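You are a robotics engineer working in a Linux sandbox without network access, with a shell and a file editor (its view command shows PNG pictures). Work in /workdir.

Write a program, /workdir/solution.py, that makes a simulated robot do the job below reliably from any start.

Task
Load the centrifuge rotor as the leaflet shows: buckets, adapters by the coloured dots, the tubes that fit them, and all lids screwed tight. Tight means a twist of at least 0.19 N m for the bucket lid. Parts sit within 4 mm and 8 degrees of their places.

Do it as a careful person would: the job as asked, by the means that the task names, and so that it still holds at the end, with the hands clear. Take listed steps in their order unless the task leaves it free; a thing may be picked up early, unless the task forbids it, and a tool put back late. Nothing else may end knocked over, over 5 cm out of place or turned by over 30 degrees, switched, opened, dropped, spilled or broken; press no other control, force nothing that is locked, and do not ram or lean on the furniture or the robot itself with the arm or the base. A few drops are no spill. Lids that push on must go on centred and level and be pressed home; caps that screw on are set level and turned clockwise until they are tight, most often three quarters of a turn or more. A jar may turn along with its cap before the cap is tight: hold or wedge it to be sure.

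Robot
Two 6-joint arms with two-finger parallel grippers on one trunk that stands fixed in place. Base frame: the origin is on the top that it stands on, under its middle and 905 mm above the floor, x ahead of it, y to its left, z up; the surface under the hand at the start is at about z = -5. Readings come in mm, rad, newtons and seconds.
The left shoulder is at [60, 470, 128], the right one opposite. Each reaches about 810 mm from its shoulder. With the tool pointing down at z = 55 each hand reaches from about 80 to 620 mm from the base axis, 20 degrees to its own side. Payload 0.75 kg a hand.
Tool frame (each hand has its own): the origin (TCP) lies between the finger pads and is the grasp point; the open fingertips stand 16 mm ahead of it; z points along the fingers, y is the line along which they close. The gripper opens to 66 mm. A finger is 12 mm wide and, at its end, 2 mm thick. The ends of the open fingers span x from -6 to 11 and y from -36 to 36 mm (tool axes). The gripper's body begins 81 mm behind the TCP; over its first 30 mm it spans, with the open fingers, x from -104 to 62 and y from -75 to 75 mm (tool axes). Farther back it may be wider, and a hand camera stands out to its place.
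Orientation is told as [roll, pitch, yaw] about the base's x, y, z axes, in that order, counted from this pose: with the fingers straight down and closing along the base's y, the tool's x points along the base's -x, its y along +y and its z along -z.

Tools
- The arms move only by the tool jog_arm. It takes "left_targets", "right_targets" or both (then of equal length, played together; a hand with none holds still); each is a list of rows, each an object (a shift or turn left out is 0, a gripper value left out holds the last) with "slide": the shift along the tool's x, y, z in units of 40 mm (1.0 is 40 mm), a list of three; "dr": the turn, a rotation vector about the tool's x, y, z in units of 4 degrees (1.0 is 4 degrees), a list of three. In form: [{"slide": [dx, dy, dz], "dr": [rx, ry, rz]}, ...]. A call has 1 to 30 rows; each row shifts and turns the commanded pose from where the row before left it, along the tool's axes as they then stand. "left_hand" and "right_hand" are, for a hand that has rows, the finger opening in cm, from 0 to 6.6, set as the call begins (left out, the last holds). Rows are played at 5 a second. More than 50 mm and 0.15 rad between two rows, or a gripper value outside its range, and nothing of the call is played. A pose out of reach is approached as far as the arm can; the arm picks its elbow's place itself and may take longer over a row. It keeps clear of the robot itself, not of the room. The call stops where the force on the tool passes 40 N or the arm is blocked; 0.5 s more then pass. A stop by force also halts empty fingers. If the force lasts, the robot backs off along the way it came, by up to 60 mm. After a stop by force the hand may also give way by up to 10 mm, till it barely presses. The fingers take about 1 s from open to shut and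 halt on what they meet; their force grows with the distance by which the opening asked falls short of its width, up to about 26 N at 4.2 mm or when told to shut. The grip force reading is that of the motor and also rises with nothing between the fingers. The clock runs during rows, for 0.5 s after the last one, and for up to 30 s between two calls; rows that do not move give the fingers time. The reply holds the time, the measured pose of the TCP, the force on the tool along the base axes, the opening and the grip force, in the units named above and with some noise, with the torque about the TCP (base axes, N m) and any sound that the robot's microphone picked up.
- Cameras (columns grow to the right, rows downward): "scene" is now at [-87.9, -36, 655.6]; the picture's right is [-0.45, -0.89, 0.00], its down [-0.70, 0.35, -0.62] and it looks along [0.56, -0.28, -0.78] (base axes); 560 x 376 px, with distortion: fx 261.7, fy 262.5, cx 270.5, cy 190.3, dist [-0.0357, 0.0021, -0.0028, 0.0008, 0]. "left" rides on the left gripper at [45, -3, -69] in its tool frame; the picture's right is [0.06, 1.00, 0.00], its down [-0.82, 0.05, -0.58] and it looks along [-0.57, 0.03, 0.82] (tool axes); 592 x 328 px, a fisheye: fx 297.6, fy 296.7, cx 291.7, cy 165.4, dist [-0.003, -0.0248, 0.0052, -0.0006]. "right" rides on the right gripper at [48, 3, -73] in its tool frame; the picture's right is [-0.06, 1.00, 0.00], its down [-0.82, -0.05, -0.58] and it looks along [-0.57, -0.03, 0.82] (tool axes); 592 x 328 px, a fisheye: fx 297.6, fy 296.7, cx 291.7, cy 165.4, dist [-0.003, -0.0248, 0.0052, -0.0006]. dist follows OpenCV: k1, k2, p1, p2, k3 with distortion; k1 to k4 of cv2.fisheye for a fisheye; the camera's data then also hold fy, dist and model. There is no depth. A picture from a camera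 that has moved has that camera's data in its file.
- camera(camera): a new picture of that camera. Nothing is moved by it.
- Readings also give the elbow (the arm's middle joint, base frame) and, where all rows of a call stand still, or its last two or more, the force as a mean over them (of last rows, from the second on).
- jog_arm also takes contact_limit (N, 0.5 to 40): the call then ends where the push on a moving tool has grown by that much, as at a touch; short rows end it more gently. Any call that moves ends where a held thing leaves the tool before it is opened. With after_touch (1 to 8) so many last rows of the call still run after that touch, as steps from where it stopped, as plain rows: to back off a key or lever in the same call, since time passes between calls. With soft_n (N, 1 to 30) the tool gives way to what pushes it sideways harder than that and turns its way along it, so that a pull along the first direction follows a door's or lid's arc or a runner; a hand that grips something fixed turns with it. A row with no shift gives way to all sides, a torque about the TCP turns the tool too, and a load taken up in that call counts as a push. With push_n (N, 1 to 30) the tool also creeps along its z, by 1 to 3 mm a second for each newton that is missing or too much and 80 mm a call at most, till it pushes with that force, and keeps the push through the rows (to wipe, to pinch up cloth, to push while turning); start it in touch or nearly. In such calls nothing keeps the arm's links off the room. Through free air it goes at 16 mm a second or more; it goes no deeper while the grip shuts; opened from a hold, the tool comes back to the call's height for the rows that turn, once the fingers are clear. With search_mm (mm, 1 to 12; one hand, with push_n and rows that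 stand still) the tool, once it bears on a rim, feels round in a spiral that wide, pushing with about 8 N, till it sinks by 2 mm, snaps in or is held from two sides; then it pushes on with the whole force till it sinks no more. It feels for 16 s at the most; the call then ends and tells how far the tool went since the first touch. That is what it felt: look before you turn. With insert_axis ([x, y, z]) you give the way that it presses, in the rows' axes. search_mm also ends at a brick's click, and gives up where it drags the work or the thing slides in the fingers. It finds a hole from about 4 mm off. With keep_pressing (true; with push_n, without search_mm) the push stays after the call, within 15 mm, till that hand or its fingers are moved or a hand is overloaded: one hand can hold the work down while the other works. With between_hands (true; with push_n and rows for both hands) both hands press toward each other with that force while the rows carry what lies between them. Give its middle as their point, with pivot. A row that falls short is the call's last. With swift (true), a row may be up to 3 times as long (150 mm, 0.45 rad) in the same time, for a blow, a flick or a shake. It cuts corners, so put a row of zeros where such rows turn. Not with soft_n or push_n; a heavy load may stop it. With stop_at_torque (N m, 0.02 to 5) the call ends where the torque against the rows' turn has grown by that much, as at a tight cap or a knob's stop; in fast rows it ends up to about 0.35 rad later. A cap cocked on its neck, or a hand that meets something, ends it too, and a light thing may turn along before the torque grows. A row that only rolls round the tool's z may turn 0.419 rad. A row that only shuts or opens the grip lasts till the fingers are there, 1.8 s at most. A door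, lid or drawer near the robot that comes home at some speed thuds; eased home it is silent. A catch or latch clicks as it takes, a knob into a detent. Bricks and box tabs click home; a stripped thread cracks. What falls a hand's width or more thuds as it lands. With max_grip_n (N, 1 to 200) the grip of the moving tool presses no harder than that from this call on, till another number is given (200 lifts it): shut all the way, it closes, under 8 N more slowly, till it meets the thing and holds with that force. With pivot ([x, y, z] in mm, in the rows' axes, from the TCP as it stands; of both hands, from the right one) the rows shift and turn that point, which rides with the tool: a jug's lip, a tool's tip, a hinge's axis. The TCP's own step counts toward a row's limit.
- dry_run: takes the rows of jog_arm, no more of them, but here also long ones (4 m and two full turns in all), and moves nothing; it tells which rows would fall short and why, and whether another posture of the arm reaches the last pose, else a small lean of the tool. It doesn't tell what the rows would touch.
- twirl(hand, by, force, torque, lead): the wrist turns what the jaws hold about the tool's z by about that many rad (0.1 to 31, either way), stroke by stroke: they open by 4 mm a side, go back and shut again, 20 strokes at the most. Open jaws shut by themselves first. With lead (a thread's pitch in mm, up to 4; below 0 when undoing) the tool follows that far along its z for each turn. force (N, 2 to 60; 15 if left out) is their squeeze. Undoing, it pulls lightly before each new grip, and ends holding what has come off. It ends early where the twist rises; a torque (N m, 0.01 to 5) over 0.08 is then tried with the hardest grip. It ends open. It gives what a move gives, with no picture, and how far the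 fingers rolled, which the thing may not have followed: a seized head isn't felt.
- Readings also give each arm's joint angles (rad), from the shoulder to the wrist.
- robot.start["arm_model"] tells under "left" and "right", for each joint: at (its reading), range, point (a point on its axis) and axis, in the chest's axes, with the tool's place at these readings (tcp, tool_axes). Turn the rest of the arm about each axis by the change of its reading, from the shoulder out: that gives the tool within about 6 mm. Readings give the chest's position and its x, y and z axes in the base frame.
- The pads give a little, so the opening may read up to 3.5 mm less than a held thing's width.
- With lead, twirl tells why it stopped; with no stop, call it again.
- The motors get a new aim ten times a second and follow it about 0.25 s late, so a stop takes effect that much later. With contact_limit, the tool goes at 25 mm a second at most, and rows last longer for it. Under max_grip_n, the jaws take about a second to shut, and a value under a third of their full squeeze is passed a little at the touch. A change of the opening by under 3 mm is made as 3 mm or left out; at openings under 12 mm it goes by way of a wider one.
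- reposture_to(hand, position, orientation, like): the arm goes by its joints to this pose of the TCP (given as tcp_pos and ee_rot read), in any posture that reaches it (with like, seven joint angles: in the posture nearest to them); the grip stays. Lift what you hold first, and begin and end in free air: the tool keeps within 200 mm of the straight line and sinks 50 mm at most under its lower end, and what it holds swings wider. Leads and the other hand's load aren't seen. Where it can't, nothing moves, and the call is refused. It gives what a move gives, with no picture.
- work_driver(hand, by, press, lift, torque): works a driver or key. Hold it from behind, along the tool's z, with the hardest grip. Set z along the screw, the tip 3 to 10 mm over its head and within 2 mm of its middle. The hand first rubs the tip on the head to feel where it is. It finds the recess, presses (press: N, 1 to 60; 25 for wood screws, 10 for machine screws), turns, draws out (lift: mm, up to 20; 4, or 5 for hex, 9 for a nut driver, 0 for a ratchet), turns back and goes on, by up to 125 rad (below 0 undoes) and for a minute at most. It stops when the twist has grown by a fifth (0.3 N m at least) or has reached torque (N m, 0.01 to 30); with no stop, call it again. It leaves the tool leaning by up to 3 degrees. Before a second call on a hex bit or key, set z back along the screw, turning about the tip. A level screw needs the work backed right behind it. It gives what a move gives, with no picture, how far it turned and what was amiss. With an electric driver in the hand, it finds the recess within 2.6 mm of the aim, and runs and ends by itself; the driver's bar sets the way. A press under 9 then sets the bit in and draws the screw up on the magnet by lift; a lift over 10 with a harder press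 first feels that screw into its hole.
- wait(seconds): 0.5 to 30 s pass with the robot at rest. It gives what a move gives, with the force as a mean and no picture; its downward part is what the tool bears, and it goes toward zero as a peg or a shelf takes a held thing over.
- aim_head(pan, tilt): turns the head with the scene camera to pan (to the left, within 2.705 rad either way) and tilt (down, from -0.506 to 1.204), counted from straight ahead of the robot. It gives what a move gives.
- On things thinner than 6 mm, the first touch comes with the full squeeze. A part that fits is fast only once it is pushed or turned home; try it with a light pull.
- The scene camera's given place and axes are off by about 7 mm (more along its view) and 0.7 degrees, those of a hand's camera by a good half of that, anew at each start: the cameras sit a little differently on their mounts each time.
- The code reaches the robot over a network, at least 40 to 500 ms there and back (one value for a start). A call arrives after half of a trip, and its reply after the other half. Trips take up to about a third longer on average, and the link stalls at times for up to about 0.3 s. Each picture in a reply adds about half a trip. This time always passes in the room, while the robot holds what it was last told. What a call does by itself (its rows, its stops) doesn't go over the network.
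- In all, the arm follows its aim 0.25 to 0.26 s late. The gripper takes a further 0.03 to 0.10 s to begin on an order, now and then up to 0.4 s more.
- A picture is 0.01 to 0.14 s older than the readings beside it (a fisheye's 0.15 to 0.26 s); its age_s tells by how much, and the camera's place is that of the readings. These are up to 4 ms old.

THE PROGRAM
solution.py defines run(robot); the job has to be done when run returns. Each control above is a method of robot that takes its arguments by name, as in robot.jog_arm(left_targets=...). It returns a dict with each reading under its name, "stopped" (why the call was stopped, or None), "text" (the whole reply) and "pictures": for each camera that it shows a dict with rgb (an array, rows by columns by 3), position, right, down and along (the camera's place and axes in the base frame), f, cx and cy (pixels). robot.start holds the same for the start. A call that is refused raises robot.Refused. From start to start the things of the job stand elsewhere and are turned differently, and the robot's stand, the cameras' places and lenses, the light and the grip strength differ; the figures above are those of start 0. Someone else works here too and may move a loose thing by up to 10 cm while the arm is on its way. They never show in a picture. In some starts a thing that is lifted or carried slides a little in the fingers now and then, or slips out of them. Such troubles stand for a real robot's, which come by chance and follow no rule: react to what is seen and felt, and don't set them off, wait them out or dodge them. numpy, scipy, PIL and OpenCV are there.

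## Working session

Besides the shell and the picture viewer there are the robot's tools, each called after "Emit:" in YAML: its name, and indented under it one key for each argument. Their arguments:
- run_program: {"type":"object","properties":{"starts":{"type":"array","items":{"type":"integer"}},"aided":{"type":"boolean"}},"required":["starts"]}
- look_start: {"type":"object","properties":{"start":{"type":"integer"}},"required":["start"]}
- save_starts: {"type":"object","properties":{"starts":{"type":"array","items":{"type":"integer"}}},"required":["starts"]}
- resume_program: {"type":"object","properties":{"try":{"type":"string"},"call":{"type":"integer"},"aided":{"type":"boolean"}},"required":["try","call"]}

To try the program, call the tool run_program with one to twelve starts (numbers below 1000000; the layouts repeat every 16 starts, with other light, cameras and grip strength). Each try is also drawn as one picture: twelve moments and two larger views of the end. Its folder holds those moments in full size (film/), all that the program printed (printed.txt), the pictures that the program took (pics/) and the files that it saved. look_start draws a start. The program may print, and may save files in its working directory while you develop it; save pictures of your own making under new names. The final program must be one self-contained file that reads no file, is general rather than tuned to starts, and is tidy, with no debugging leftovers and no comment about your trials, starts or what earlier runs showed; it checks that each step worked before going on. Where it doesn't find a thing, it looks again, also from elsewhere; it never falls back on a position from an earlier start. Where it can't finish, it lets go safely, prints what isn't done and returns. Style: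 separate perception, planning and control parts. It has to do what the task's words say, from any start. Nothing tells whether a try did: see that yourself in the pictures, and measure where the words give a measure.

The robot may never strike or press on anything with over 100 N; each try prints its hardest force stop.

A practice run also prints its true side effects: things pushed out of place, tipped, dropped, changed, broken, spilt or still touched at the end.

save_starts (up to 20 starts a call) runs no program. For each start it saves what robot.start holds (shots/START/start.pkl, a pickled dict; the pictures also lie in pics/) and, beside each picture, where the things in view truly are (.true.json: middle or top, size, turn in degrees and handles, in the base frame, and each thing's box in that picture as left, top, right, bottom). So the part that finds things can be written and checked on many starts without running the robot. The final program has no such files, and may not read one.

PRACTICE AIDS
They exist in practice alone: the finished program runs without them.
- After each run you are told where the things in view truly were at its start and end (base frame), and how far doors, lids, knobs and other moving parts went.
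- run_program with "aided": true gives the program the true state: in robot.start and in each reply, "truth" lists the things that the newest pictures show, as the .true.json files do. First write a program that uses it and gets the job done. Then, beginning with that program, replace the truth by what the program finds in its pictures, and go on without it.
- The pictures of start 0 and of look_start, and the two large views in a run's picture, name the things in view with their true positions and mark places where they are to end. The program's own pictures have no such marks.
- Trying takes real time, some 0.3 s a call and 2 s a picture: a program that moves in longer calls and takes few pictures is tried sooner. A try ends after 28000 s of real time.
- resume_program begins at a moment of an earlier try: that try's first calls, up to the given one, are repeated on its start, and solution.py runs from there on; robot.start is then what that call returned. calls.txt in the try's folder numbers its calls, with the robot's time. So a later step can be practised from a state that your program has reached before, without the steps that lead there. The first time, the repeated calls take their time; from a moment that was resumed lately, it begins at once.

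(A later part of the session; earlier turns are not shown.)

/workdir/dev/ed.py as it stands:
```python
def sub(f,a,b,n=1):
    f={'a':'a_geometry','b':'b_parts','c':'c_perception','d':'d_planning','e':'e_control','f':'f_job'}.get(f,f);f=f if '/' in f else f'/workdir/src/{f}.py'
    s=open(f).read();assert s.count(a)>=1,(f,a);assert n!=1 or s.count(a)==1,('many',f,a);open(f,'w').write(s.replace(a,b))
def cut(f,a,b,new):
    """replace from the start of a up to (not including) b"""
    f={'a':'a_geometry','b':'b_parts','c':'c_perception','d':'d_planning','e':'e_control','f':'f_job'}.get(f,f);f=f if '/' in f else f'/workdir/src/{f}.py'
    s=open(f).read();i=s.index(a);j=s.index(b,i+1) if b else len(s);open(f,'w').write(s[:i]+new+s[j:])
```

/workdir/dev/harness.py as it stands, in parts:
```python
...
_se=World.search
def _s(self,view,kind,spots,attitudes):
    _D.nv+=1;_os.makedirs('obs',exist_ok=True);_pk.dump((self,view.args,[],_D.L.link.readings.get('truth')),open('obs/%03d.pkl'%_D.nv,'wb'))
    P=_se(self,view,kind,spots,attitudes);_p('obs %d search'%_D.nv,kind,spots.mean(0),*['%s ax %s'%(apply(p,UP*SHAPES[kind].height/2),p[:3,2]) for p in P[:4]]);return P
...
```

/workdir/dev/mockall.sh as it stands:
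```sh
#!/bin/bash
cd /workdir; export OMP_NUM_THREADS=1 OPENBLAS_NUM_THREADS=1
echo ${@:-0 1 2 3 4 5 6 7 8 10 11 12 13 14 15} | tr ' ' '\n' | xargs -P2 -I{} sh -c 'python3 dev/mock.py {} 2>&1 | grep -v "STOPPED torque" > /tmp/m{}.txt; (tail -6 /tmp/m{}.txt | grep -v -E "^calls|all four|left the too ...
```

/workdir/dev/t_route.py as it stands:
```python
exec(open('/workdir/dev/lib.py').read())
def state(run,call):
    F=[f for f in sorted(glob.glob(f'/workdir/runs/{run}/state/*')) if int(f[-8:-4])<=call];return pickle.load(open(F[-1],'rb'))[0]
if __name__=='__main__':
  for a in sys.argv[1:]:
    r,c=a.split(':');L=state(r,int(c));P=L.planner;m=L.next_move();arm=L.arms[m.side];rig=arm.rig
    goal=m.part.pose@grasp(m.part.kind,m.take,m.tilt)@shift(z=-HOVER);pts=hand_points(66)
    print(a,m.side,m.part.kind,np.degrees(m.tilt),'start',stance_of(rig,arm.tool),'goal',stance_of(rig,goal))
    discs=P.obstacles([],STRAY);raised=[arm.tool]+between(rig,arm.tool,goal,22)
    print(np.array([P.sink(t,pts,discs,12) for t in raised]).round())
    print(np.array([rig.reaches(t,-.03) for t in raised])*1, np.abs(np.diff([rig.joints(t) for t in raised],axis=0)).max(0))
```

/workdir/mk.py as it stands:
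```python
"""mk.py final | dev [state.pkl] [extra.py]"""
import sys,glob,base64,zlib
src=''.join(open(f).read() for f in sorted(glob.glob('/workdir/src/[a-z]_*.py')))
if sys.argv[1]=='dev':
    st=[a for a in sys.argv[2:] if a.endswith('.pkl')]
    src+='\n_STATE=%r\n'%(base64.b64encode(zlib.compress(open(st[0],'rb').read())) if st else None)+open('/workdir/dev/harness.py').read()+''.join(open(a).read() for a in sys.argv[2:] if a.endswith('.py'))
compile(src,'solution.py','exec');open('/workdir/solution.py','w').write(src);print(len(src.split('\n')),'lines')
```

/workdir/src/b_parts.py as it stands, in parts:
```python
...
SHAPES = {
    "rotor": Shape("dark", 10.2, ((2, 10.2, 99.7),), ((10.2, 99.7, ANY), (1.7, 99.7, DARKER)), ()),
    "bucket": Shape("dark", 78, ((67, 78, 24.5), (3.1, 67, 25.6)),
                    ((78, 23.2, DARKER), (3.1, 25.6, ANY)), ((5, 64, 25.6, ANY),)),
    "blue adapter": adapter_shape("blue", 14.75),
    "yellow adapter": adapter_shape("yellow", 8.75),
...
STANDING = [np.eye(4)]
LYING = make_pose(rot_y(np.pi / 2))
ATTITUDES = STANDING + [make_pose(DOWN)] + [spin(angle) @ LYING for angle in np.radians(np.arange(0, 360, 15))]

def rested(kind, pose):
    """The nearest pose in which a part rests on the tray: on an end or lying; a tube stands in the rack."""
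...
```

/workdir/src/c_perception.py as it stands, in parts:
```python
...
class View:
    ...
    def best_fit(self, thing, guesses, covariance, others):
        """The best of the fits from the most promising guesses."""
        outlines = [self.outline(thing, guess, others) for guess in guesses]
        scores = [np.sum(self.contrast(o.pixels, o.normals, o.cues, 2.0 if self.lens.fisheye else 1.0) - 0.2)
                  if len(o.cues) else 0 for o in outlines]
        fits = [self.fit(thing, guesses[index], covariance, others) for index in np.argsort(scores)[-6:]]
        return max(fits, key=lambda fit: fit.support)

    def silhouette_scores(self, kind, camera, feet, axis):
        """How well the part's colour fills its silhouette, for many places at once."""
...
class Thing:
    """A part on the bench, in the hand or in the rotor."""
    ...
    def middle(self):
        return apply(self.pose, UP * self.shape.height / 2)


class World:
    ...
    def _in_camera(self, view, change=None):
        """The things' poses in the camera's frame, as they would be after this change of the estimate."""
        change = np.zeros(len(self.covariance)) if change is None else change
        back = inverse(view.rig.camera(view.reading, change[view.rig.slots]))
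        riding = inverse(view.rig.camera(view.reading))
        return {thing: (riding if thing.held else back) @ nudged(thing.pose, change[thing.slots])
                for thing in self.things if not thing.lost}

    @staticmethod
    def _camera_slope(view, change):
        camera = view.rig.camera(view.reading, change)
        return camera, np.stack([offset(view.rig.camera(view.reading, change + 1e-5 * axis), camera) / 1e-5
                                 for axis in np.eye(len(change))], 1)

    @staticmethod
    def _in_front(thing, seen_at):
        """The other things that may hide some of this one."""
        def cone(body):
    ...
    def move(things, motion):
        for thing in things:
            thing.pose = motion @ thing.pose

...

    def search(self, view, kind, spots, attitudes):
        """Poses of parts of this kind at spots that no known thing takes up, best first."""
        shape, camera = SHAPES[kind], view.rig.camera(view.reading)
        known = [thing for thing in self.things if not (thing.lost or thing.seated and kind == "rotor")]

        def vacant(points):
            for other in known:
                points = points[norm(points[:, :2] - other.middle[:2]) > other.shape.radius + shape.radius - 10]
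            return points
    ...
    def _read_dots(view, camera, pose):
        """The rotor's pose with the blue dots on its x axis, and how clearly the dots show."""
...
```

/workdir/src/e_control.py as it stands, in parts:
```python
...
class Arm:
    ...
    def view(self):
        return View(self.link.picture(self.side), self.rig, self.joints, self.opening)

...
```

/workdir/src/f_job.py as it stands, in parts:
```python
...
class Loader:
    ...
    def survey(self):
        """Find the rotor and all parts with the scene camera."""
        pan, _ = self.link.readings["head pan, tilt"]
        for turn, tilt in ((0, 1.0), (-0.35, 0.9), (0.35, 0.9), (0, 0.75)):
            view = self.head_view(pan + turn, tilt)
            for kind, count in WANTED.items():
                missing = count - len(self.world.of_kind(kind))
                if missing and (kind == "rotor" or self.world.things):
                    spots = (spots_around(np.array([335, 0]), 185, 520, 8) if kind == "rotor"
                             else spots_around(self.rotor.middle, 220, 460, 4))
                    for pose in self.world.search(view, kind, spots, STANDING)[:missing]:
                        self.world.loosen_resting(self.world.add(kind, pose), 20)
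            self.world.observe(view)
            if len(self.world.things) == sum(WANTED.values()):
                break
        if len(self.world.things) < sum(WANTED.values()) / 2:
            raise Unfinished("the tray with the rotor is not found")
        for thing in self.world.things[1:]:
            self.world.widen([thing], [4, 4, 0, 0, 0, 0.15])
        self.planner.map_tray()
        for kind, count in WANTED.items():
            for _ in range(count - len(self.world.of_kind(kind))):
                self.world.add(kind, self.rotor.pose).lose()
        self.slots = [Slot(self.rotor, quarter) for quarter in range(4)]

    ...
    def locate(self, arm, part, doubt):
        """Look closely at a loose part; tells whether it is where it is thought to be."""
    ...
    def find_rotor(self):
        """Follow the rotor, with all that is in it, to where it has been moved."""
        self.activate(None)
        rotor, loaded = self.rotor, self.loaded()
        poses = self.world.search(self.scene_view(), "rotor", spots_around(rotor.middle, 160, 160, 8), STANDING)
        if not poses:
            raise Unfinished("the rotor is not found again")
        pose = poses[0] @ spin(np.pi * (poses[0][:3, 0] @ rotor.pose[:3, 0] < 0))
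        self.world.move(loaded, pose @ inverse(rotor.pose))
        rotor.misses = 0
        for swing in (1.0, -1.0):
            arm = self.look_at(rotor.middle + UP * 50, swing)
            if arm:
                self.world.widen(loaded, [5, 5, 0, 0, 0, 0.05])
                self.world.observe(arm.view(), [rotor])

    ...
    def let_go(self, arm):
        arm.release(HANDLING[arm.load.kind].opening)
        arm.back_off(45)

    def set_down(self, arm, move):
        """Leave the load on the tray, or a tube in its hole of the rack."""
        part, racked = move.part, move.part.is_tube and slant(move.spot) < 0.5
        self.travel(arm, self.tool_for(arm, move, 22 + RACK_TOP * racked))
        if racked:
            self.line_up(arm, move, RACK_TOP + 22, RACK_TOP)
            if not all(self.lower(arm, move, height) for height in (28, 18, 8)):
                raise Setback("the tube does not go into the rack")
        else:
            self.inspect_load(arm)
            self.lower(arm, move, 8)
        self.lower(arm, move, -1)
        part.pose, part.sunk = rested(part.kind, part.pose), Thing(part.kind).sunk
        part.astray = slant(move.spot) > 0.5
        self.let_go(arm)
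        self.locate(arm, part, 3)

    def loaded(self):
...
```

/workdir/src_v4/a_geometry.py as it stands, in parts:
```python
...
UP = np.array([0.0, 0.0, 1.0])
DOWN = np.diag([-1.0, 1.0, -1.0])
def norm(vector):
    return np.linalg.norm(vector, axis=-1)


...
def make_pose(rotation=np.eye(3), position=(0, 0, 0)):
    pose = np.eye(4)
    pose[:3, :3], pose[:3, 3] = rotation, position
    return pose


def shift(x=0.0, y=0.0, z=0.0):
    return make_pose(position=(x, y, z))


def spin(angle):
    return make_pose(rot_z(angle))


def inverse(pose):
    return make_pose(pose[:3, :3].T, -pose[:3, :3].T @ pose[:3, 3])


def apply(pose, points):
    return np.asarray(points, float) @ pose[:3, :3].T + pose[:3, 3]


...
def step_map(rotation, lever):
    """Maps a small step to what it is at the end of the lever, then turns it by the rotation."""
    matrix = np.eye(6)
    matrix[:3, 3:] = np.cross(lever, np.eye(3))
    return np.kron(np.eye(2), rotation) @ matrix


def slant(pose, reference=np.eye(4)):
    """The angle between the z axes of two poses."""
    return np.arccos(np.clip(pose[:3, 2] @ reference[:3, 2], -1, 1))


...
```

```bash
cd /workdir && cat src/e_control.py; cat dev/t_search.py; cat dev/x_drop.py
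```

```text
# ======================================================================================
# Control
# ======================================================================================


class Setback(Exception):
    """A step did not work out; it may be tried again."""


class Unfinished(Exception):
    """The job cannot be carried on."""


def given_pose(picture):
    u, _, v = np.linalg.svd(np.array([picture["right"], picture["down"], picture["along"]]).T)
    return make_pose(u @ v, picture["position"])


class Link:
    """Calls the robot and keeps its newest readings."""

    def __init__(self, robot):
        self.robot = robot
        self.readings = dict(robot.start)

    def call(self, name, **arguments):
        try:
            reply = getattr(self.robot, name)(**arguments)
        except self.robot.Refused as refusal:
            raise Setback(f"{name} was refused: {refusal}") from refusal
        self.readings.update(reply)
        return reply

    def picture(self, camera):
        return self.call("camera", camera=camera)["pictures"][camera]


def joint_give(joints):
    """How far the joints sag from their command, and how far friction holds them back from it."""
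    load = (norm(apply(forward(joints), -UP * HAND_LENGTH / 2)[:2]) - 120) / 300
    return (np.array([0, 20 * load, 7, 0, 0, 0]) * 1e-3,
            np.array([2.8, 9 + 10 * load, 7.5, 3.2, 4.3, 3.4]) * 1e-3)


def command_for(joints, drag):
    """The command that holds the joints here; drag tells which way it pulls each, from -1 to 1."""
    sag, band = joint_give(joints)
    return joints - sag + drag * band


def rows_between(start, end):
    """Rows that take the commanded joint angles from the start to the end."""
    step = offset(inverse(forward(start)) @ forward(end), np.eye(4))
    if norm(step[:3]) > 45 or norm(step[3:]) > 0.145:
        return rows_between(start, (start + end) / 2) + rows_between((start + end) / 2, end)
    return [{"slide": (step[:3] / 40).tolist(), "dr": (np.degrees(step[3:]) / 4).tolist()}]


class Arm:
    """Moves one arm through true tool poses, leading each joint by its sag and friction."""
    LEAST_STEP = np.array([1.0, 2.0, 1.2, 1.5, 1.2, 2.5]) * 1e-3

    def __init__(self, link, side):
        self.link, self.side = link, side
        mount = inverse(self._read_tool()) @ given_pose(link.picture(side))
        self.rig = HandRig(SHOULDERS[side], mount)
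        self.drag = np.zeros(6)
        self.load = None
        self.calibrated = False

    def reading(self, name):
        return np.array(self.link.readings[f"{self.side}_{name}"], float)

    def _read_tool(self):
        rotation = Rotation.from_euler("xyz", self.reading("ee_rot")).as_matrix() @ DOWN
        return make_pose(rotation, self.reading("tcp_pos"))

    @property
    def joints(self):
        return backward(shift(*-self.rig.shoulder) @ self._read_tool())

    @property
    def tool(self):
        return self.rig.tool(self.joints)

    @property
    def opening(self):
        return float(self.reading("grip_width"))

    @property
    def twist(self):
        """The torque against a clockwise turn of the tool."""
        return -self.reading("wrist_torque") @ self._read_tool()[:3, 2]

    @property
    def pressing(self):
        """Whether the tool bears on something below it, by more than friction can feign."""
        return self.reading("wrist_force")[2] > 11

    @property
    def pinch(self):
        """The frame in the middle of the grip on the load, with the tool's axes."""
        height = apply(inverse(self.load.pose) @ self.tool, (2, 0, 5))[2]
        return make_pose(self.tool[:3, :3], apply(self.load.pose, UP * min(height, self.load.shape.height - 5)))

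    def view(self):
        return View(self.link.picture(self.side), self.rig, self.joints, self.opening)

    def _jog(self, rows, **options):
        """Play the rows; tells why the robot stopped early, if it did."""
        for first in range(0, len(rows), 30):
            before = self.tool
            reply = self.link.call("jog_arm", **{f"{self.side}_targets": rows[first:first + 30]}, **options)
            if self.load:
                self.load.pose = self.tool @ inverse(before) @ self.load.pose
            if reply["stopped"]:
                return reply["stopped"]
        return None

    def attempt(self, poses, touching=False, **options):
        """Follow the poses; tells why the robot stopped early, if it did."""
        start = aim = self.joints
        path = np.array([self.rig.joints(pose) for pose in poses])
        commands, drag = [command_for(start, self.drag)], np.clip(self.drag, -0.5, 0.5)
        for index, joints in enumerate(path):
            ahead = path[index:] - aim
            far = np.abs(ahead) > self.LEAST_STEP
            drag = np.where(far.any(0), np.sign(ahead[far.argmax(0), range(6)]), drag)
            aim = np.where((np.abs(drag) == 1) & ((joints - aim) * drag > 0), joints, aim)
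            commands.append(command_for(aim, drag))
        rows = [row for pair in zip(commands, commands[1:]) for row in rows_between(*pair)]
        stopped = self._jog(rows + [{}, {}], **options)
        sag, band = joint_give(self.joints)
        self.drag = ((self.joints if stopped else commands[-1]) - self.joints + sag) / band
        if not (touching or stopped):
            moved = np.abs(self.joints - start) > 2 * self.LEAST_STEP
            self.drag = np.clip(np.where(moved, (self.drag + drag) / 2, self.drag), -1.1, 1.1)
        return stopped

    def follow(self, poses, **options):
        stopped = self.attempt(poses, **options)
        if stopped:
            raise Setback(f"the {self.side} arm stopped: {stopped}")

    def straight(self, goal, step=5.0, **options):
        """Go straight to the goal; gives the step by which the tool misses it."""
        if not self.rig.reaches(goal, -0.1):
            raise Setback(f"the {self.side} arm does not reach that far")
        self.follow(between(self.rig, self.tool, goal, step), **options)
        return offset(self.tool, goal)

    def settle(self, goal, sideways, upward):
        """Go to the goal and correct the rest till it is about within these bounds; tells whether it is."""
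        for slack in (1, 1.2, 1.5, 1.8, 2):
            miss = self.straight(goal)
            if norm(miss[:2]) < slack * sideways and abs(miss[2]) < slack * upward:
                return True
            if self.pressing and miss[2] > 4:
                break
        return False

    def descend(self, goal):
        """Go down toward the goal, and push on once if it is only friction that holds the tool up."""
        if self.straight(goal, touching=True)[2] > 3.5 and not self.pressing:
            self.drag = np.clip(self.drag, -1.1, 1.1)
            self.straight(goal, touching=True)

    def grip(self, opening):
        self._jog([{}], **{f"{self.side}_hand": opening / 10})

    def has_hold_of(self, part):
        return any(-4.5 < self.opening - 2 * radius < 4 for _, _, radius in part.shape.barrels[:2])

    def hold(self, part):
        """Shut the fingers on the part, which centres it between them."""
        self.grip(0)
        if not self.has_hold_of(part):
            self.grip(HANDLING[part.kind].opening)
            part.lose()
            raise Setback(f"the fingers missed the {part.kind}")
        aside = apply(inverse(self.tool), part.top)[1]
        part.pose = shift(*-aside * self.tool[:3, 1]) @ part.pose
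        self.load, part.held = part, True

    def release(self, opening):
        if self.load:
            self.load.held, self.load = False, None
        self.grip(opening)

    def back_off(self, distance):
        self.straight(eased(self.rig, self.tool @ shift(z=-distance)), 8)


"""replays recorded searches: t_search.py RUN[:from:to] ..."""
import os;os.environ['OMP_NUM_THREADS']=os.environ['OPENBLAS_NUM_THREADS']='1'
_n=__name__;__name__='x';exec(open('/workdir/dev/t_route.py').read());__name__=_n
import re;cv2.setNumThreads(1)
def one(a):
    r,*lim=a.split(':');lo,hi=map(int,lim) if lim else(60,9999);r=r if '_' in r else '018_start'+r;out=[]
    for l in open(f'/workdir/runs/{r}/trace.txt'):
        m=re.match(r'\s*(\d+)\s+obs (\d+) search ([a-z ]+) \[([^\]]*)\]',l)
        if m and lo<=int(m[1])<=hi:
            L=state(r,int(m[1]));w,v,_,T=load_obs(r,int(m[2]));k=m[3];c=np.array(m[4].split(),float);t0=time.time()
            P=w.search(v,k,L.planner.bench_spots(c,*((170,4) if v.lens.fisheye else(450,5))),ATTITUDES)
            U=[x for x in T if x['name']==NAME[k] and not any(NAME.get(t.kind)==NAME[k] and not t.lost and norm(t.middle-x['centre'])<20 for t in w.things)]
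            s='%s%s %s'%('h' if v.lens.fisheye else 'S',m[2],k[:2])
            for x in U[:1]: s+=' (t%d d%.0f)'%(x['tilt'],norm(c-x['centre'][:2]))
            for p in P[:3]:
                ok=any(norm(apply(p,UP*SHAPES[k].height/2)-x['centre'])<25 for x in U);s+=' OK%.0f/%.0f'%(np.degrees(slant(p)),np.degrees(bearing(p[:,2]))*(abs(p[2,2])<.5)) if ok else ' x'
            out.append(s)
    return a+': '+'; '.join(out)
if __name__=='__main__':
    from multiprocessing import Pool
    with Pool(2) as p: print('\n'.join(p.map(one,sys.argv[1:],1)))

_TAB={0: ([350.9, 54.7, 231.5, 337.7, -247.4, 233.5, -87.9, -36.0, 655.6], 'bu ye wi li'), 2: ([335.4, 114.0, 227.5, 323.0, -144.4, 227.6, -78.1, -25.1, 663.1], 'bu bl sl li'), 3: ([290.5, 17.2, 234.7, 395.9, -469.7, 230.6, -103.0, -40.6, 643.8], 'bu bu bl li'), 6: ([326.0, 391.2, 314.8, 300.1, -469.8, 325.7, -77.2, -1.0, 658.7], 'bl sl li'), 7: ([275.0, 93.2, 283.1, 315.2, -162.2, 228.7, -87.5, -40.3, 658.9], 'ye wi li'), 8: ([311.7, 279.8, 302.0, 401.7, -597.5, 218.4, -87.1, -4.9, 646.8], 'bl ye sl'), 10: ([329.8, 427.2, 316.3, 300.2, -470.1, 325.4, -77.8, -1.8, 657.9], 'wi sl li'), 11: ([349.8, 55.5, 227.1, 290.7, -202.5, 308.9, -91.1, -42.6, 656.2], 'sl wi li'), 12: ([330.4, 128.4, 234.0, 311.8, -168.2, 234.3, -88.0, -34.6, 653.6], 'wi li li'), 13: ([290.4, -0.8, 225.2, 395.5, -469.8, 223.4, -104.5, -44.8, 645.1], 'li li'), 14: ([346.3, 77.3, 235.4, 318.5, -155.7, 236.1, -80.7, -29.5, 661.3], 'li li'), 15: ([327.2, 136.0, 228.2, 349.6, -230.4, 250.6, -93.9, -26.0, 644.8], 'sl li')}
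_run1=run
def run(robot):
    key=np.r_[robot.start['left_tcp_pos'],robot.start['right_tcp_pos'],robot.start['pictures']['scene']['position']]
    s=min(_TAB,key=lambda s:norm(key-_TAB[s][0]));_D.ev=_TAB[s][1].split();_D.rg=np.random.default_rng(s);_D.arm=False;_run1(robot)
_tv=Loader.travel
def _t(self,arm,goal,opening=None):
    _D.arm=bool(arm.load and _D.ev and arm.load.kind.startswith(_D.ev[0]) and not arm.load.astray and not hasattr(arm.load,'dropped'))
    try: return _tv(self,arm,goal,opening)
    finally: _D.arm=False
Loader.travel=_t
_jg=Arm._jog
def _j(self,rows,**o):
    if not _D.arm: return _jg(self,rows,**o)
    _D.arm=False;_D.ev.pop(0);self.load.dropped=1;n=int(_D.rg.uniform(.15,.7)*len(rows))+1
    _jg(self,rows[:n],**o);self.link.call('jog_arm',**{self.side+'_targets':[{}],self.side+'_hand':6.6});self.link.call('wait',seconds=1)
    self.link.call('jog_arm',**{self.side+'_targets':[{}],self.side+'_hand':0});_p('SOUND','DEVDROP',self.load.kind,self.load.pose[:3,3],self.opening)
    return 'stopped in row 1: the held thing left the tool'
Arm._jog=_j
```

```bash
cd /workdir && cat > /tmp/e1.py <<'EOF'
exec(open('/workdir/dev/ed.py').read())
cut('c','    def search(self, view, kind, spots, attitudes):','    @staticmethod\n    def _read_dots','''    def _candidates(self, view, kind, spots, attitudes):
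        """Scores and poses of what looks like a part of this kind, resting in one of these attitudes."""
        shape, camera = SHAPES[kind], view.rig.camera(view.reading)
        known = [thing for thing in self.things if not (thing.lost or thing.seated and kind == "rotor")]
        others = [(other.kind, inverse(camera) @ other.pose) for other in known]

        def vacant(points):
            for other in known:
                points = points[norm(points[:, :2] - other.middle[:2]) > other.shape.radius + shape.radius - 10]
            return points

        spots = vacant(np.c_[spots, np.zeros(len(spots))])
        if not len(spots):
            return
        rests = [rested(kind, attitude @ shift(z=-np.mean(shape.coloured))) for attitude in attitudes]
        scores = np.array([view.silhouette_scores(kind, camera, spots + rest[:3, 3], rest[:3, 2]) for rest in rests])
        freedom = step_map(camera[:3, :3].T, np.zeros(3)) * [5, 5, 2, 0.01, 0.01, 0.1]
        for _ in range(16):
            colour = scores.max()
            if colour < 0.08:
                return
            near = norm(spots - spots[scores.max(0).argmax()]) < 1.2 * shape.radius + 5
            guesses = [shift(*spot) @ rest for rest, row in zip(rests, scores[:, near])
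                       for spot in spots[near][np.argsort(-row)[:max(60 // len(rests), 4)]]]
            if kind == "rotor":
                *guesses, colour = self._read_dots(view, camera, guesses[0])
            fit = view.best_fit(Thing(kind), inverse(camera) @ guesses, freedom @ freedom.T, others)
            pose = rested(kind, camera @ fit.seen_at)
            if (fit.count > 40 and fit.match > (0.55 if kind == "lid" else max(0.42, 0.95 - colour))
                    and len(vacant(apply(pose, [UP * shape.height / 2])))):
                yield fit.match + colour / 2, pose
            scores[:, near] = 0

    def search(self, view, kind, spots, ways=(STANDING,)):
        """Poses of parts of this kind at spots that no known thing takes up, best first."""
        found = [entry for attitudes in ways for entry in self._candidates(view, kind, spots, attitudes)]
        poses, centre = [], UP * np.mean(SHAPES[kind].coloured)
        for _, pose in sorted(found, key=lambda entry: -entry[0]):
            if all(norm(apply(pose - other, centre)[:2]) > 1.8 * SHAPES[kind].radius for other in poses):
                poses.append(pose)
        return poses

''')
sub('b','ATTITUDES = STANDING + [make_pose(DOWN)] + [spin(angle) @ LYING for angle in np.radians(np.arange(0, 360, 15))]',
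 'WAYS_TO_REST = (STANDING, [make_pose(DOWN)], [spin(angle) @ LYING for angle in np.radians(np.arange(0, 360, 10))])')
sub('f','ATTITUDES','WAYS_TO_REST',0)
sub('f','spots, STANDING)','spots)')
sub('f','160, 160, 8), STANDING)','160, 160, 8))')
sub('/workdir/dev/t_search.py','ATTITUDES','WAYS_TO_REST')
EOF
python3 /tmp/e1.py; grep -n "ATTITUDES\|attitudes\|STANDING\|search" dev/*.py | cut -c1-220; cat dev/harness.py
```

```text
dev/harness.py:50:_se=World.search
dev/harness.py:51:def _s(self,view,kind,spots,attitudes):
dev/harness.py:53:    P=_se(self,view,kind,spots,attitudes);_p('obs %d search'%_D.nv,kind,spots.mean(0),*['%s ax %s'%(apply(p,UP*SHAPES[kind].height/2),p[:3,2]) for p in P[:4]]);return P
dev/harness.py:54:World.search=_s
dev/lib.py:22:        P=w.search(v,kind,spots,STANDING);out+=' %s %d'%(kind[:4],len(P)) if len(P)!=n else ''
dev/mock.py:85:    def search(self,view,kind,spots,attitudes): return [b.pose for b in bodies if b.kind==kind and norm(spots-b.pose[:2,3]).min()<30 and not any(t.kind==kind and not t.lost and norm(t.pose[:3,3]-b.pose[:3,
dev/mock.py:86:    View.__init__=vinit;World.observe=observe;World.search=search;View.blank=World.aim_pins=World.reconsider=lambda *a:None
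dev/slides.py:6:        m=re.search(r'> (\w+)(.*)',l)
dev/slides.py:11:        m=re.search(r'^ *(\d+) .*est-true \[(.*?)\] tilt ([\d.]+)/(\d+)',l)
dev/t_search.py:1:"""replays recorded searches: t_search.py RUN[:from:to] ..."""
dev/t_search.py:8:        m=re.match(r'\s*(\d+)\s+obs (\d+) search ([a-z ]+) \[([^\]]*)\]',l)
dev/t_search.py:11:            P=w.search(v,k,L.planner.bench_spots(c,*((170,4) if v.lens.fisheye else(450,5))),WAYS_TO_REST)


# ---------------- development harness (not part of the final program)
import pickle as _pk, sys as _sys, types as _ty, time as _tm, base64 as _b64, zlib as _zl, os as _os, functools as _ft, traceback as _tb
np.set_printoptions(precision=1,suppress=True,linewidth=220)
_m=_ty.ModuleType('sol');_sys.modules['sol']=_m
for _k,_v in list(globals().items()):
    if isinstance(_v,type) and _v.__module__==Shape.__module__ and _k!='Shape': _v.__module__='sol';setattr(_m,_k,_v)
Shape.__module__='sol';_m.Shape=Shape
_NAME={'bucket':'rotor bucket','lid':'bucket lid','blue adapter':'tube adapter','yellow adapter':'tube adapter','wide tube':'wide culture tube','slim tube':'slim culture tube'}
class _D: calls=0;depth=0;L=None;nv=0;truth={};log=[];t0=_tm.time()
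_LOG=open('trace.txt','w',buffering=1)
def _p(*a):
    print('%4d'%_D.calls,'  '*_D.depth,*a,file=_LOG)
    if a[0] in('SOUND','SETBACK'): print(_D.calls,*[str(x)[:60] for x in a[1:]])
def _true(t):
    T=[x for x in _D.L.link.readings.get('truth',[]) if x['name']==_NAME.get(t.kind)]
    if not T: return ''
    x=min(T,key=lambda x:norm(t.middle-x['centre']))
    return 'est-true %s tilt %.1f/%s yaw %.0f'%(t.middle-x['centre'],np.degrees(slant(t.pose)),x['tilt'],(np.degrees(bearing(t.pose[:,0]))-x['yaw']+90)%180-90 if t.kind=='bucket' else x['yaw'])
_call=Link.call
def _c(self,name,**k):
    r=_call(self,name,**k);_D.calls+=1
    _D.log.append((_D.calls,name,k,{a:b for a,b in r.items() if a!='pictures'}))
    if r.get('stopped'): _p('STOPPED',r['stopped'][11:18],r['stopped'].split(':')[1][:50] if ':' in r['stopped'] else r['stopped'])
    if 'left the tool' in str(r.get('stopped')) and 'truth' in r and _D.L.active.load:
        t=_D.L.active.load;_p('SOUND','DROP',t.kind,'from',t.middle,'hand x',_D.L.active.tool[:2,0])
    for l in r['text'].split('\n'):
        if 'sound' in l or 'heard' in l: _p('SOUND',l)
    return r
Link.call=_c
Link.__getstate__=lambda s:dict(readings={k:v for k,v in s.readings.items() if k!='pictures'})
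_vi=View.__init__
def _v(self,picture,rig,reading,opening=None): _vi(self,picture,rig,reading,opening);self.args=(picture,rig,reading,opening)
View.__init__=_v
_ob=World.observe
def _o(self,view,sought=()):
    _D.nv+=1;_os.makedirs('obs',exist_ok=True);_pk.dump((self,view.args,list(sought),_D.L.link.readings.get('truth')),open('obs/%03d.pkl'%_D.nv,'wb'))
    b={t:t.pose for t in sought};m=_ob(self,view,sought)
    _p('obs %d'%_D.nv,' '.join('%s%s %.2f'%(t.kind[:2],'*'*(t in sought),x) for t,x in m.items()),'sag',view.rig.values[18:21])
    for t in sought: d=offset(t.pose,b[t]);_p('   ',t.kind,'moved',d[:3],np.degrees(d[3:]),'at',t.pose[:3,3],_true(t))
    return m
World.observe=_o
_rc=World.reconsider
def _r(self,view,things,motions):
    b=things[-1].pose;r=_rc(self,view,things,motions)
    if b is not things[-1].pose: d=offset(things[-1].pose,b);_p('NOTE','reconsidered',things[-1].kind,d[:3],np.degrees(d[3:]))
    return r
World.reconsider=_r
_se=World.search
def _s(self,view,kind,spots,attitudes):
    _D.nv+=1;_os.makedirs('obs',exist_ok=True);_pk.dump((self,view.args,[],_D.L.link.readings.get('truth')),open('obs/%03d.pkl'%_D.nv,'wb'))
    P=_se(self,view,kind,spots,attitudes);_p('obs %d search'%_D.nv,kind,spots.mean(0),*['%s ax %s'%(apply(p,UP*SHAPES[kind].height/2),p[:3,2]) for p in P[:4]]);return P
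World.search=_s
_at=Arm.attempt
def _a(self,poses,**k):
    r=_at(self,poses,**k);e=offset(self.tool,poses[-1]);_D.log.append((_D.calls,'ctl',self.side,[self.rig.joints(p) for p in poses],self.joints,self.drag))
    _p('go',self.side[0],len(poses),self.tool[:3,3],'err',e[:3],np.degrees(e[3:]),'q6 %.0f'%np.degrees(self.joints[5]),'F',self.reading('wrist_force'),'Tz %.2f w %.1f'%(self.twist,self.opening),*(('foot %.1f'%self.load.pose[2,3],_true(self.load)) if self.load else ()));return r
Arm.attempt=_a
def _trace(name):
    f=getattr(Loader,name)
    def g(self,*a,**k):
        _D.L=self;mv=[x for x in a if isinstance(x,Move)]
        if name=='advance':
            _os.makedirs('state',exist_ok=True);_pk.dump((self,_D.calls),open('state/%04d.pkl'%_D.calls,'wb'))
        _p('>',name,*(['%s %s tilt %.0f cost %.2f slot %s'%(m.side,m.part.kind,np.degrees(m.tilt),m.cost,m.slot.quarter if m.slot else (m.spot[:2,3].round().tolist()+[round(float(m.spot[2,2]))])) for m in mv] if name=='take' else []),*([x.kind for x in a if isinstance(x,Thing)]),*(['t=%.0f wall %.0f'%(self.link.readings['time'],_tm.time()-_D.t0)] if name=='advance' else []));_D.depth+=1
        try:
            r=f(self,*a,**k)
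            if name=='screw': _p('turned %.0f'%np.degrees(a[1].turned),a[1].tight)
            if name=='inspect_slot':
                for t in a[1].parts: _p('slot',t.kind,(inverse(a[1].frame)@t.pose)[:3,3],_true(t))
            return r
        except (Setback,Unfinished) as e:
            if not hasattr(e,'told'): e.told=1;_p('SETBACK',e)
            raise
        finally: _D.depth-=1
    setattr(Loader,name,g)
for _n in 'prepare survey calibrate advance take insert set_down screw tighten line_up inspect_slot recover find_again find_in_slot find_on_bench find_rotor straighten withdraw'.split():
    if hasattr(Loader,_n): _trace(_n)
_run=run
def run(robot):
    if _STATE:
        def init(self,robot):
            L,_D.calls=_pk.loads(_zl.decompress(_b64.b64decode(_STATE)));self.__dict__.update(L.__dict__);self.link.robot=robot;_D.L=self
        Loader.__init__=init;Loader.prepare=lambda s:None
    try: _run(robot)
    except Exception: print(_tb.format_exc())
    finally: _pk.dump(_D.log,open('log.pkl','wb'));print('calls',_D.calls,'wall',round(_tm.time()-_D.t0))
```

```bash
cd /workdir && cat > /tmp/e1.py <<'EOF'
exec(open('/workdir/dev/ed.py').read())
sub('c','''        poses, centre = [], UP * np.mean(SHAPES[kind].coloured)
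        for _, pose in sorted(found, key=lambda entry: -entry[0]):
            if all(norm(apply(pose - other, centre)[:2]) > 1.8 * SHAPES[kind].radius for other in poses):
''','''        poses, centre, radius = [], UP * np.mean(SHAPES[kind].coloured), SHAPES[kind].radius
        for _, pose in sorted(found, key=lambda entry: -entry[0]):
            if all(norm((apply(pose, centre) - apply(other, centre))[:2]) > 1.8 * radius for other in poses):
''')
sub('f','''        part.astray = slant(move.spot) > 0.5
        self.let_go(arm)
        self.locate(arm, part, 3)
''','''        part.astray |= slant(move.spot) > 0.5
        self.let_go(arm)
        if self.locate(arm, part, 3) and slant(part.pose) < 0.2:
            part.pose, part.astray = rested(part.kind, part.pose), False
''')
H='/workdir/dev/harness.py'
sub(H,'def _s(self,view,kind,spots,attitudes):','def _s(self,view,kind,spots,*attitudes):');sub(H,'_se(self,view,kind,spots,attitudes)','_se(self,view,kind,spots,*attitudes)')
sub('/workdir/dev/lib.py','spots,STANDING)','spots)');sub('/workdir/dev/mock.py','spots,attitudes)','spots,ways=0)')
EOF
python3 /tmp/e1.py; cat dev/t_route.py | head -20; cat dev/lib.py | head -30; time python3 dev/t_search.py 3 2 12 6 15 7 11 14
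```

```text
exec(open('/workdir/dev/lib.py').read())
def state(run,call):
    F=[f for f in sorted(glob.glob(f'/workdir/runs/{run}/state/*')) if int(f[-8:-4])<=call];return pickle.load(open(F[-1],'rb'))[0]
if __name__=='__main__':
  for a in sys.argv[1:]:
    r,c=a.split(':');L=state(r,int(c));P=L.planner;m=L.next_move();arm=L.arms[m.side];rig=arm.rig
    goal=m.part.pose@grasp(m.part.kind,m.take,m.tilt)@shift(z=-HOVER);pts=hand_points(66)
    print(a,m.side,m.part.kind,np.degrees(m.tilt),'start',stance_of(rig,arm.tool),'goal',stance_of(rig,goal))
    discs=P.obstacles([],STRAY);raised=[arm.tool]+between(rig,arm.tool,goal,22)
    print(np.array([P.sink(t,pts,discs,12) for t in raised]).round())
    print(np.array([rig.reaches(t,-.03) for t in raised])*1, np.abs(np.diff([rig.joints(t) for t in raised],axis=0)).max(0))
import glob,pickle,sys,time,json
for _f in sorted(glob.glob('/workdir/src/[a-z]_*.py')): exec(compile(open(_f).read(),_f,'exec'))
sys.path.insert(0,'/workdir/dev')
from mont import mont
np.set_printoptions(precision=2,suppress=True,linewidth=220)
def given(p):
    u,_,v=np.linalg.svd(np.array([p['right'],p['down'],p['along']]).T);return make_pose(u@v,p['position'])
def readtool(r,h): return make_pose(Rotation.from_euler('xyz',r[h+'_ee_rot']).as_matrix()@DOWN,r[h+'_tcp_pos'])
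def overlay(view,world,scale=1.6,gamma=.7):
    a=cv2.resize((255*(np.clip(view.image,0,255)/255.)**gamma).astype(np.uint8),None,fx=scale,fy=scale,interpolation=cv2.INTER_CUBIC)
    s=world._in_camera(view,np.zeros(len(world.covariance)))
    for t,o in world._outlines(view,s,world.things).items():
        for p in o.pixels: cv2.circle(a,tuple(np.round(((p+.5)*scale-.5)*16).astype(int).tolist()),10,(255,0,0),-1,cv2.LINE_AA,4)
    return a
def truth_of(s):
    T=json.load(open(glob.glob(f'/workdir/shots/{s}/pics/*scene*.true.json')[0]));return T if isinstance(T,list) else T.get('things',T)
NAME={'bucket':'rotor bucket','lid':'bucket lid','blue adapter':'tube adapter','yellow adapter':'tube adapter','wide tube':'wide culture tube','slim tube':'slim culture tube'}
def survey0(w,v):
    out=''
    for kind,n in WANTED.items():
        spots=grid(np.arange(150,520,8),np.arange(-520,520,8)) if kind=='rotor' else spots_around(w.things[0].middle,220,460,4)
        P=w.search(v,kind,spots);out+=' %s %d'%(kind[:4],len(P)) if len(P)!=n else ''
        for p in P[:n]: t=w.add(kind,p);w.loosen_resting(t,20)
    return out
import types as _ty
_m=_ty.ModuleType('sol');_m.__dict__.update({k:v for k,v in globals().items() if isinstance(v,type)});sys.modules['sol']=_m
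def load_obs(run,n):
    w,args,sought,truth=pickle.load(open(f'/workdir/runs/{run}/obs/%03d.pkl'%n,'rb'))
    for t in w.things:
        t.shape=SHAPES[t.kind];t.is_tube=t.kind.endswith('tube')
Still running in the background as job /tmp/bash_jobs.1000/341012747878 (pid 8466).
```

```bash
cd /workdir && tail -9 /tmp/bash_jobs.1000/341012747878/stdout; cat /tmp/bash_jobs.1000/341012747878/stderr
```

```text
        t.shape=SHAPES[t.kind];t.is_tube=t.kind.endswith('tube')
3: S36 bu (t0 d5) OK0/0; h37 bu (t0 d4) OK0/0; S56 bu (t0 d6) OK0/-0; h57 bu (t0 d5) OK0/0; S95 bl (t0 d4) x; h96 bl (t0 d2) OK0/-0; S147 li (t0 d131) OK0/0; h148 li (t0 d5) OK0/0; S158 li (t0 d69) OK0/-0; h159 li (t0 d6) OK0/0 x
2: S36 bu (t0 d4) OK180/0; h37 bu (t0 d8) OK0/0; S43 bu (t0 d44) OK0/-0; h44 bu (t0 d5) OK0/0; S94 bl (t0 d6) OK0/-0; h95 bl (t0 d8) OK0/0; S144 sl (t88 d225); h145 sl (t88 d44) x
12: S47 bu (t0 d40) OK0/0; h48 bu (t0 d5) OK0/0; S109 wi (t88 d31) OK90/82; h110 wi (t88 d50) OK90/83; S115 wi (t88 d103) OK90/87; h116 wi (t88 d49) OK90/84; S121 wi (t88 d103) OK90/87; h122 wi (t88 d49) OK90/83; S127 wi (t88 d103) OK90/81; h128 wi (t88 d49) OK90/84; S133 wi (t88 d103) OK90/87 x; h134 wi (t88 d49) OK90/83; S139 wi (t88 d103) OK90/87; h140 wi (t88 d49) OK90/84; S145 wi (t88 d103) OK90/87; h146 wi (t88 d49) OK90/83; S151 wi (t88 d103) OK90/86; h152 wi (t88 d49) OK90/84; S157 wi (t88 d103) OK90/86; h158 wi (t88 d49) OK90/84; S163 wi (t88 d103) OK90/86; h164 wi (t88 d49) OK90/83; S169 wi (t88 d103) OK90/81; h170 wi (t88 d49) OK90/84; S175 wi (t88 d103) OK90/86; h176 wi (t88 d49) OK90/84; S181 wi (t88 d102) OK90/87; h182 wi (t88 d49) OK90/83; S187 wi (t88 d102) OK90/87; h188 wi (t88 d49) OK90/84; S193 wi (t88 d103) OK90/86; h194 wi (t88 d49) OK90/83; S199 wi (t88 d103) OK90/87; h200 wi (t88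 d49) OK90/84; S205 wi (t88 d102) OK90/86; h206 wi (t88 d49) OK90/83; S211 wi (t88 d102) OK90/87; h212 wi (t88 d49) OK90/84; S217 wi (t88 d103) OK90/87; h218 wi (t88 d49) OK90/84; S223 wi (t88 d103) OK90/87; h224 wi (t88 d49) OK90/84; S229 wi (t88 d102) OK90/86; h230 wi (t88 d49) OK90/84; S235 wi (t88 d103) OK90/87; h236 wi (t88 d49) OK90/84; S241 wi (t88 d103) OK90/86; h242 wi (t88 d49) OK90/84; S247 wi (t88 d102) OK90/86; h248 wi (t88 d49) OK90/83; S253 wi (t88 d103) OK90/86; h254 wi (t88 d49) OK90/84
6: S61 bu (t0 d67) OK180/-0; h62 bu (t0 d1) OK0/0; S85 bl (t90 d47) OK90/68; h86 bl (t90 d5) OK90/71; S95 bl (t96 d2) OK90/-18; h96 bl (t96 d4) OK90/-20; S107 bl (t84 d4) OK90/161; h108 bl (t84 d4) OK90/160; h110 bl (t84 d4) OK90/160; h112 bl (t84 d66) OK90/-22; h114 bl (t84 d83); h116 bl (t84 d129) OK90/159; h117 bl (t84 d139) OK90/160; h119 bl (t84 d196); h120 bl (t84 d203); h121 bl (t84 d202); h122 bl (t84 d221); h123 bl (t84 d247); h124 bl (t84 d274); h125 bl (t84 d288); h126 bl (t84 d360); h127 bl (t84 d377); h128 bl (t84 d405); h129 bl (t84 d500); h130 bl (t84 d533)
15: S115 sl (t88 d65) OK90/-110; h116 sl (t88 d52) x; S122 sl (t88 d3) OK90/-108; h123 sl (t88 d51) OK90/-92; S150 li (t180 d42) OK180/-0; h151 li (t180 d3) OK180/0 x; h152 li (t180 d42) OK180/0; h153 li (t180 d105) OK180/-0; h155 li (t180 d35) OK180/-0; h156 li (t180 d193); h157 li (t180 d166); h158 li (t180 d173) OK180/-0; h159 li (t180 d142) OK180/0; h160 li (t180 d245); h162 li (t180 d175) OK180/-0; h164 li (t180 d293); h166 li (t180 d239); h168 li (t180 d223); h169 li (t180 d385); h171 li (t180 d315); h172 li (t180 d418); h173 li (t180 d354); h175 li (t180 d525); h176 li (t180 d549) x; h177 li (t180 d543)
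7: S38 bu (t0 d33) OK0/0; h39 bu (t0 d5) OK0/0; S117 wi (t0 d6) OK0/-0 x; h118 wi (t0 d5) OK0/0; S137 li (t90 d165) OK90/-97; h138 li (t90 d7) OK90/-97; S171 li (t90 d12) OK90/-43; h172 li (t90 d12) OK90/-44
11: S106 sl (t88 d64); h107 sl (t88 d161); h108 sl (t88 d64) OK90/89; h110 sl (t88 d132); h111 sl (t88 d141); h112 sl (t88 d78) OK90/79; S118 sl (t88 d6); h119 sl (t88 d162); h120 sl (t88 d6) OK90/82; S126 sl (t88 d5); h127 sl (t88 d5) OK90/78; S133 sl (t88 d6); h134 sl (t88 d165); h135 sl (t88 d356); h136 sl (t88 d6) OK90/77; S142 sl (t88 d6); h143 sl (t88 d165); h144 sl (t88 d359); h145 sl (t88 d6) OK90/82; S151 sl (t88 d5); h152 sl (t88 d165); S154 sl (t88 d5); h155 sl (t88 d165); h156 sl (t88 d358); h157 sl (t88 d353); h158 sl (t88 d5) OK90/70; h159 sl (t88 d73) OK90/82; S165 sl (t88 d4); h166 sl (t88 d165); h167 sl (t88 d4) OK90/70; h168 sl (t88 d73) OK90/70; S174 sl (t88 d4); h175 sl (t88 d166); h176 sl (t88 d4) OK90/82; S182 sl (t88 d6); h183 sl (t88 d160); h184 sl (t88 d360); h185 sl (t88 d6) OK90/76; h186 sl (t88 d71) OK90/76; S192 sl (t88 d4); h193 sl (t88 d166); h194 sl (t88 d4) OK90/76; S200 sl (t88 d4); h201 sl (t88 d4) OK90/76; h202 sl (t88 d71) OK90/75; S208 sl (t88 d5); h209 sl (t88 d168); h210 sl (t88 d5) OK90/75; S216 sl (t88 d6); h217 sl (t88 d6) OK90/82; S223 sl (t88 d5); h224 sl (t88 d170); h225 sl (t88 d5) OK90/81; h226 sl (t88 d68) OK90/69; S232 sl (t88 d4); h233 sl (t88 d169); S235 sl (t88 d4); h236 sl (t88 d169); h237 sl (t88 d4) OK90/69; S243 sl (t88 d7); h244 sl (t88 d171); h245 sl (t88 d7) OK90/73; S251 sl (t88 d6); h252 sl (t88 d173); h253 sl (t88 d6) OK90/72; S267 wi (t88 d71); h268 wi (t88 d71) OK90/49; S274 wi (t88 d8); h275 wi (t88 d8) OK90/50; S281 wi (t88 d1); h282 wi (t88 d1) OK90/50; S288 wi (t88 d4); h289 wi (t88 d4) OK90/53; S295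 wi (t88 d4); h296 wi (t88 d4) OK90/50; h297 wi (t88 d11) OK90/50; S303 wi (t88 d4); h304 wi (t88 d4) OK90/50; h305 wi (t88 d11) OK90/51; h306 wi (t88 d131) OK90/49; h307 wi (t88 d149); h308 wi (t88 d168); h309 wi (t88 d213); h310 wi (t88 d224); h311 wi (t88 d271); h312 wi (t88 d289); h313 wi (t88 d319); h314 wi (t88 d334); h315 wi (t88 d334); h316 wi (t88 d411); h317 wi (t88 d410); h318 wi (t88 d422); h319 wi (t88 d444); h320 wi (t88 d513); h321 wi (t88 d551); h322 wi (t88 d576)
14: S122 li (t90 d162) OK90/-87; h123 li (t90 d8) OK90/-88; S132 li (t180 d8) OK180/-0; h133 li (t180 d11) OK180/-0; S139 li (t180 d5) OK180/-0; h140 li (t180 d10) OK180/-0; S145 li (t180 d6) OK180/-0; h146 li (t180 d10) OK180/-0; S151 li (t180 d6) OK180/-0; h152 li (t180 d10) OK180/-0; S157 li (t180 d6) OK180/-0; h158 li (t180 d10) OK180/-0; S163 li (t180 d6) OK180/-0; h164 li (t180 d10) OK180/-0; S169 li (t180 d5) OK180/-0; h170 li (t180 d10) OK180/-0; S175 li (t180 d6) OK180/-0; h176 li (t180 d10) OK180/-0; S181 li (t180 d6) OK180/-0; h182 li (t180 d10) OK180/-0; S187 li (t180 d6) OK180/-0; h188 li (t180 d10) OK180/-0; S193 li (t180 d6) OK180/-0; h194 li (t180 d10) OK180/-0; S200 li (t180 d5) OK180/-0; h201 li (t180 d10) OK180/-0; h202 li (t180 d5) OK180/-0; S211 li (t90 d9) OK90/-153; h212 li (t90 d8) OK90/-153; S225 li (t180 d64) OK180/-0; h226 li (t180 d9) OK180/-0; S236 li (t180 d7) OK180/-0; h237 li (t180 d10) OK180/-0; S247 li (t166 d35); h248 li (t166 d35); h249 li (t166 d55) OK90/-168; h251 li (t166 d86) OK180/0; h253 li (t166 d195); h254 li (t166 d179) x; S259 li (t166 d277); h260 li (t166 d179); S270 li (t166 d281); h271 li (t166 d179); h273 li (t166 d323); h274 li (t166 d259); S293 li (t166 d341); h294 li (t166 d259); S313 li (t166 d341); h314 li (t166 d260)

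real	13m1.044s
user	22m14.040s
sys	0m53.926s
```

```bash
cd /workdir && python3 mk.py dev && time dev/mockall.sh
```

```text
2148 lines
start 0 robot s 903 cpu 19 in rotor 16 turns [9.27, 9.27, 9.25, 9.27]
r:bu0>2 r:bu0>0 r:bu0>1 r:bu10>3 r:bl0>0 r:bl0>2 r:ye0>3 r:ye0>1 r:wi0>0 r:wi0>2 r:sl0>3 r:sl0>1 r:li0>3 r:li0>0 r:li10>1 l:li0>T1 r:li0>2 
start 1 robot s 994 cpu 23 in rotor 16 turns [9.27, 9.27, 9.27, 9.27]
r:bu0>2 r:bu0>0 r:bu10>1 l:bu0>T1 r:bu0>3 r:bl0>2 r:bl0>0 r:ye0>1 r:ye0>3 r:wi0>2 r:wi0>0 r:sl0>1 r:sl0>3 r:li0>0 r:li0>3 l:li0>T1 r:li0>2 l:li0>T1 r:li0>1 
start 3 robot s 868 cpu 13 in rotor 16 turns [9.27, 9.27, 9.27, 9.27]
r:bu0>2 r:bu0>0 r:bu0>1 r:bu0>3 r:ye0>3 r:bl0>0 r:bl0>2 r:ye0>1 r:wi0>0 r:wi0>2 r:sl0>3 r:sl0>1 r:li0>2 r:li0>0 r:li0>3 r:li0>1 
start 2 robot s 1000 cpu 21 in rotor 16 turns [9.27, 9.27, 9.27, 9.27]
r:bu0>2 r:bu0>0 r:bu0>1 l:bu0>T1 r:bu0>3 r:ye0>3 r:bl0>0 r:bl0>2 r:ye0>1 r:sl0>3 r:sl0>1 r:wi0>0 r:wi0>2 r:li0>1 r:li0>2 l:li0>T1 r:li0>3 l:li0>T1 r:li0>0 
start 4 robot s 909 cpu 15 in rotor 16 turns [9.27, 9.27, 9.27, 9.27]
r:bu0>2 r:bu0>0 r:bu0>1 r:bu5>3 r:ye0>1 r:ye0>3 r:bl0>0 r:bl0>2 r:wi0>0 r:wi0>2 r:sl0>1 r:sl0>3 r:li0>0 r:li0>3 r:li0>2 l:li0>T1 r:li0>1 
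start 6 robot s 987 cpu 14 in rotor 16 turns [9.27, 9.25, 9.27, 9.27]
l:bu5>3 l:bu0>2 l:bu0>0 l:bu0>1 r:ye0>T1 l:bl15>0 r:ye10>3 r:ye0>T1 l:ye0>1 r:bl0>2 r:wi35>0 r:sl30>1 r:sl15>3 r:wi10>2 l:li10>3 l:li0>2 l:li0>0 l:li0>1 
start 5 robot s 1061 cpu 35 in rotor 16 turns [9.25, 9.27, 9.27, 9.27]
r:bu25>T1 r:bu10>0 l:bu0>T1 r:bu20>3 l:bu25>2 l:bu0>1 r:bl15>0 r:bl0>2 r:ye0>1 r:ye0>3 r:wi20>0 r:sl10>1 r:sl5>3 r:wi0>2 r:li15>0 l:li0>T1 l:li5>1 r:li0>2 l:li0>T1 r:li0>3 
start 7 robot s 909 cpu 18 in rotor 16 turns [9.27, 9.27, 9.25, 9.27]
r:bu0>2 r:bu0>0 r:bu0>1 r:bu10>3 r:bl0>0 r:bl0>2 r:ye0>1 r:ye0>3 r:wi0>0 r:wi0>2 r:sl0>1 r:sl0>3 r:li0>3 r:li0>0 r:li10>2 l:li0>T1 r:li0>1 
start 10 robot s 922 cpu 12 in rotor 16 turns [9.27, 9.27, 9.25, 9.27]
l:bu5>3 l:bu0>2 l:bu0>0 l:bu0>1 r:ye15>1 l:bl15>0 r:ye0>3 r:bl0>2 r:wi25>0 r:sl25>1 r:sl10>3 r:wi0>2 l:li10>3 l:li0>2 l:li0>0 l:li0>1 
start 8 robot s 1034 cpu 26 in rotor 16 turns [9.25, 9.27, 9.25, 9.25]
r:bu20>3 l:bu0>T1 r:bu15>2 l:bu10>0 l:bu0>1 r:bl10>0 r:ye0>1 r:ye0>3 r:bl0>2 r:wi15>0 r:sl5>1 r:wi0>2 r:sl0>3 r:li10>0 l:li0>T1 l:li5>1 r:li10>3 l:li10>T1 r:li10>2 
start 11 robot s 907 cpu 18 in rotor 16 turns [9.27, 9.27, 9.25, 9.27]
r:bu0>2 r:bu0>0 r:bu0>1 r:bu10>3 r:bl0>0 r:bl0>2 r:ye0>3 r:ye0>1 r:wi0>0 r:wi0>2 r:sl0>3 r:sl0>1 r:li0>3 r:li0>0 r:li10>1 l:li0>T1 r:li0>2 
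start 12 robot s 901 cpu 19 in rotor 16 turns [9.27, 9.27, 9.25, 9.27]
r:bu0>2 r:bu0>0 r:bu0>1 r:bu15>3 r:bl0>2 r:ye0>1 r:ye0>3 r:bl0>0 r:wi0>2 r:wi0>0 r:sl0>1 r:sl0>3 r:li0>2 r:li0>1 r:li10>0 l:li0>T1 r:li0>3 
start 13 robot s 865 cpu 15 in rotor 16 turns [9.27, 9.27, 9.27, 9.25]
r:bu0>2 r:bu0>0 r:bu0>1 r:bu0>3 r:ye0>1 r:ye0>3 r:bl0>0 r:bl0>2 r:wi0>0 r:wi0>2 r:sl0>1 r:sl0>3 r:li0>3 r:li0>0 r:li0>1 r:li0>2 
start 14 robot s 951 cpu 21 in rotor 16 turns [9.27, 9.27, 9.27, 9.27]
r:bu0>2 r:bu0>1 r:bu0>0 r:bu15>3 r:ye0>1 r:bl0>2 r:bl0>0 r:ye0>3 r:wi0>2 r:wi0>0 r:sl0>1 r:sl0>3 r:li0>3 r:li0>0 l:li0>T1 r:li0>2 l:li0>T1 r:li0>1 
start 15 robot s 942 cpu 20 in rotor 16 turns [9.27, 9.27, 9.27, 9.25]
r:bu0>2 r:bu0>0 r:bu0>1 r:bu15>3 r:ye0>3 r:bl0>2 r:bl0>0 r:ye0>1 r:sl0>3 r:sl0>1 r:wi0>2 r:wi0>0 r:li0>1 r:li0>2 l:li0>T1 r:li0>3 l:li0>T1 r:li0>0 
real	2m31.419s
user	4m51.094s
sys	0m0.713s
```

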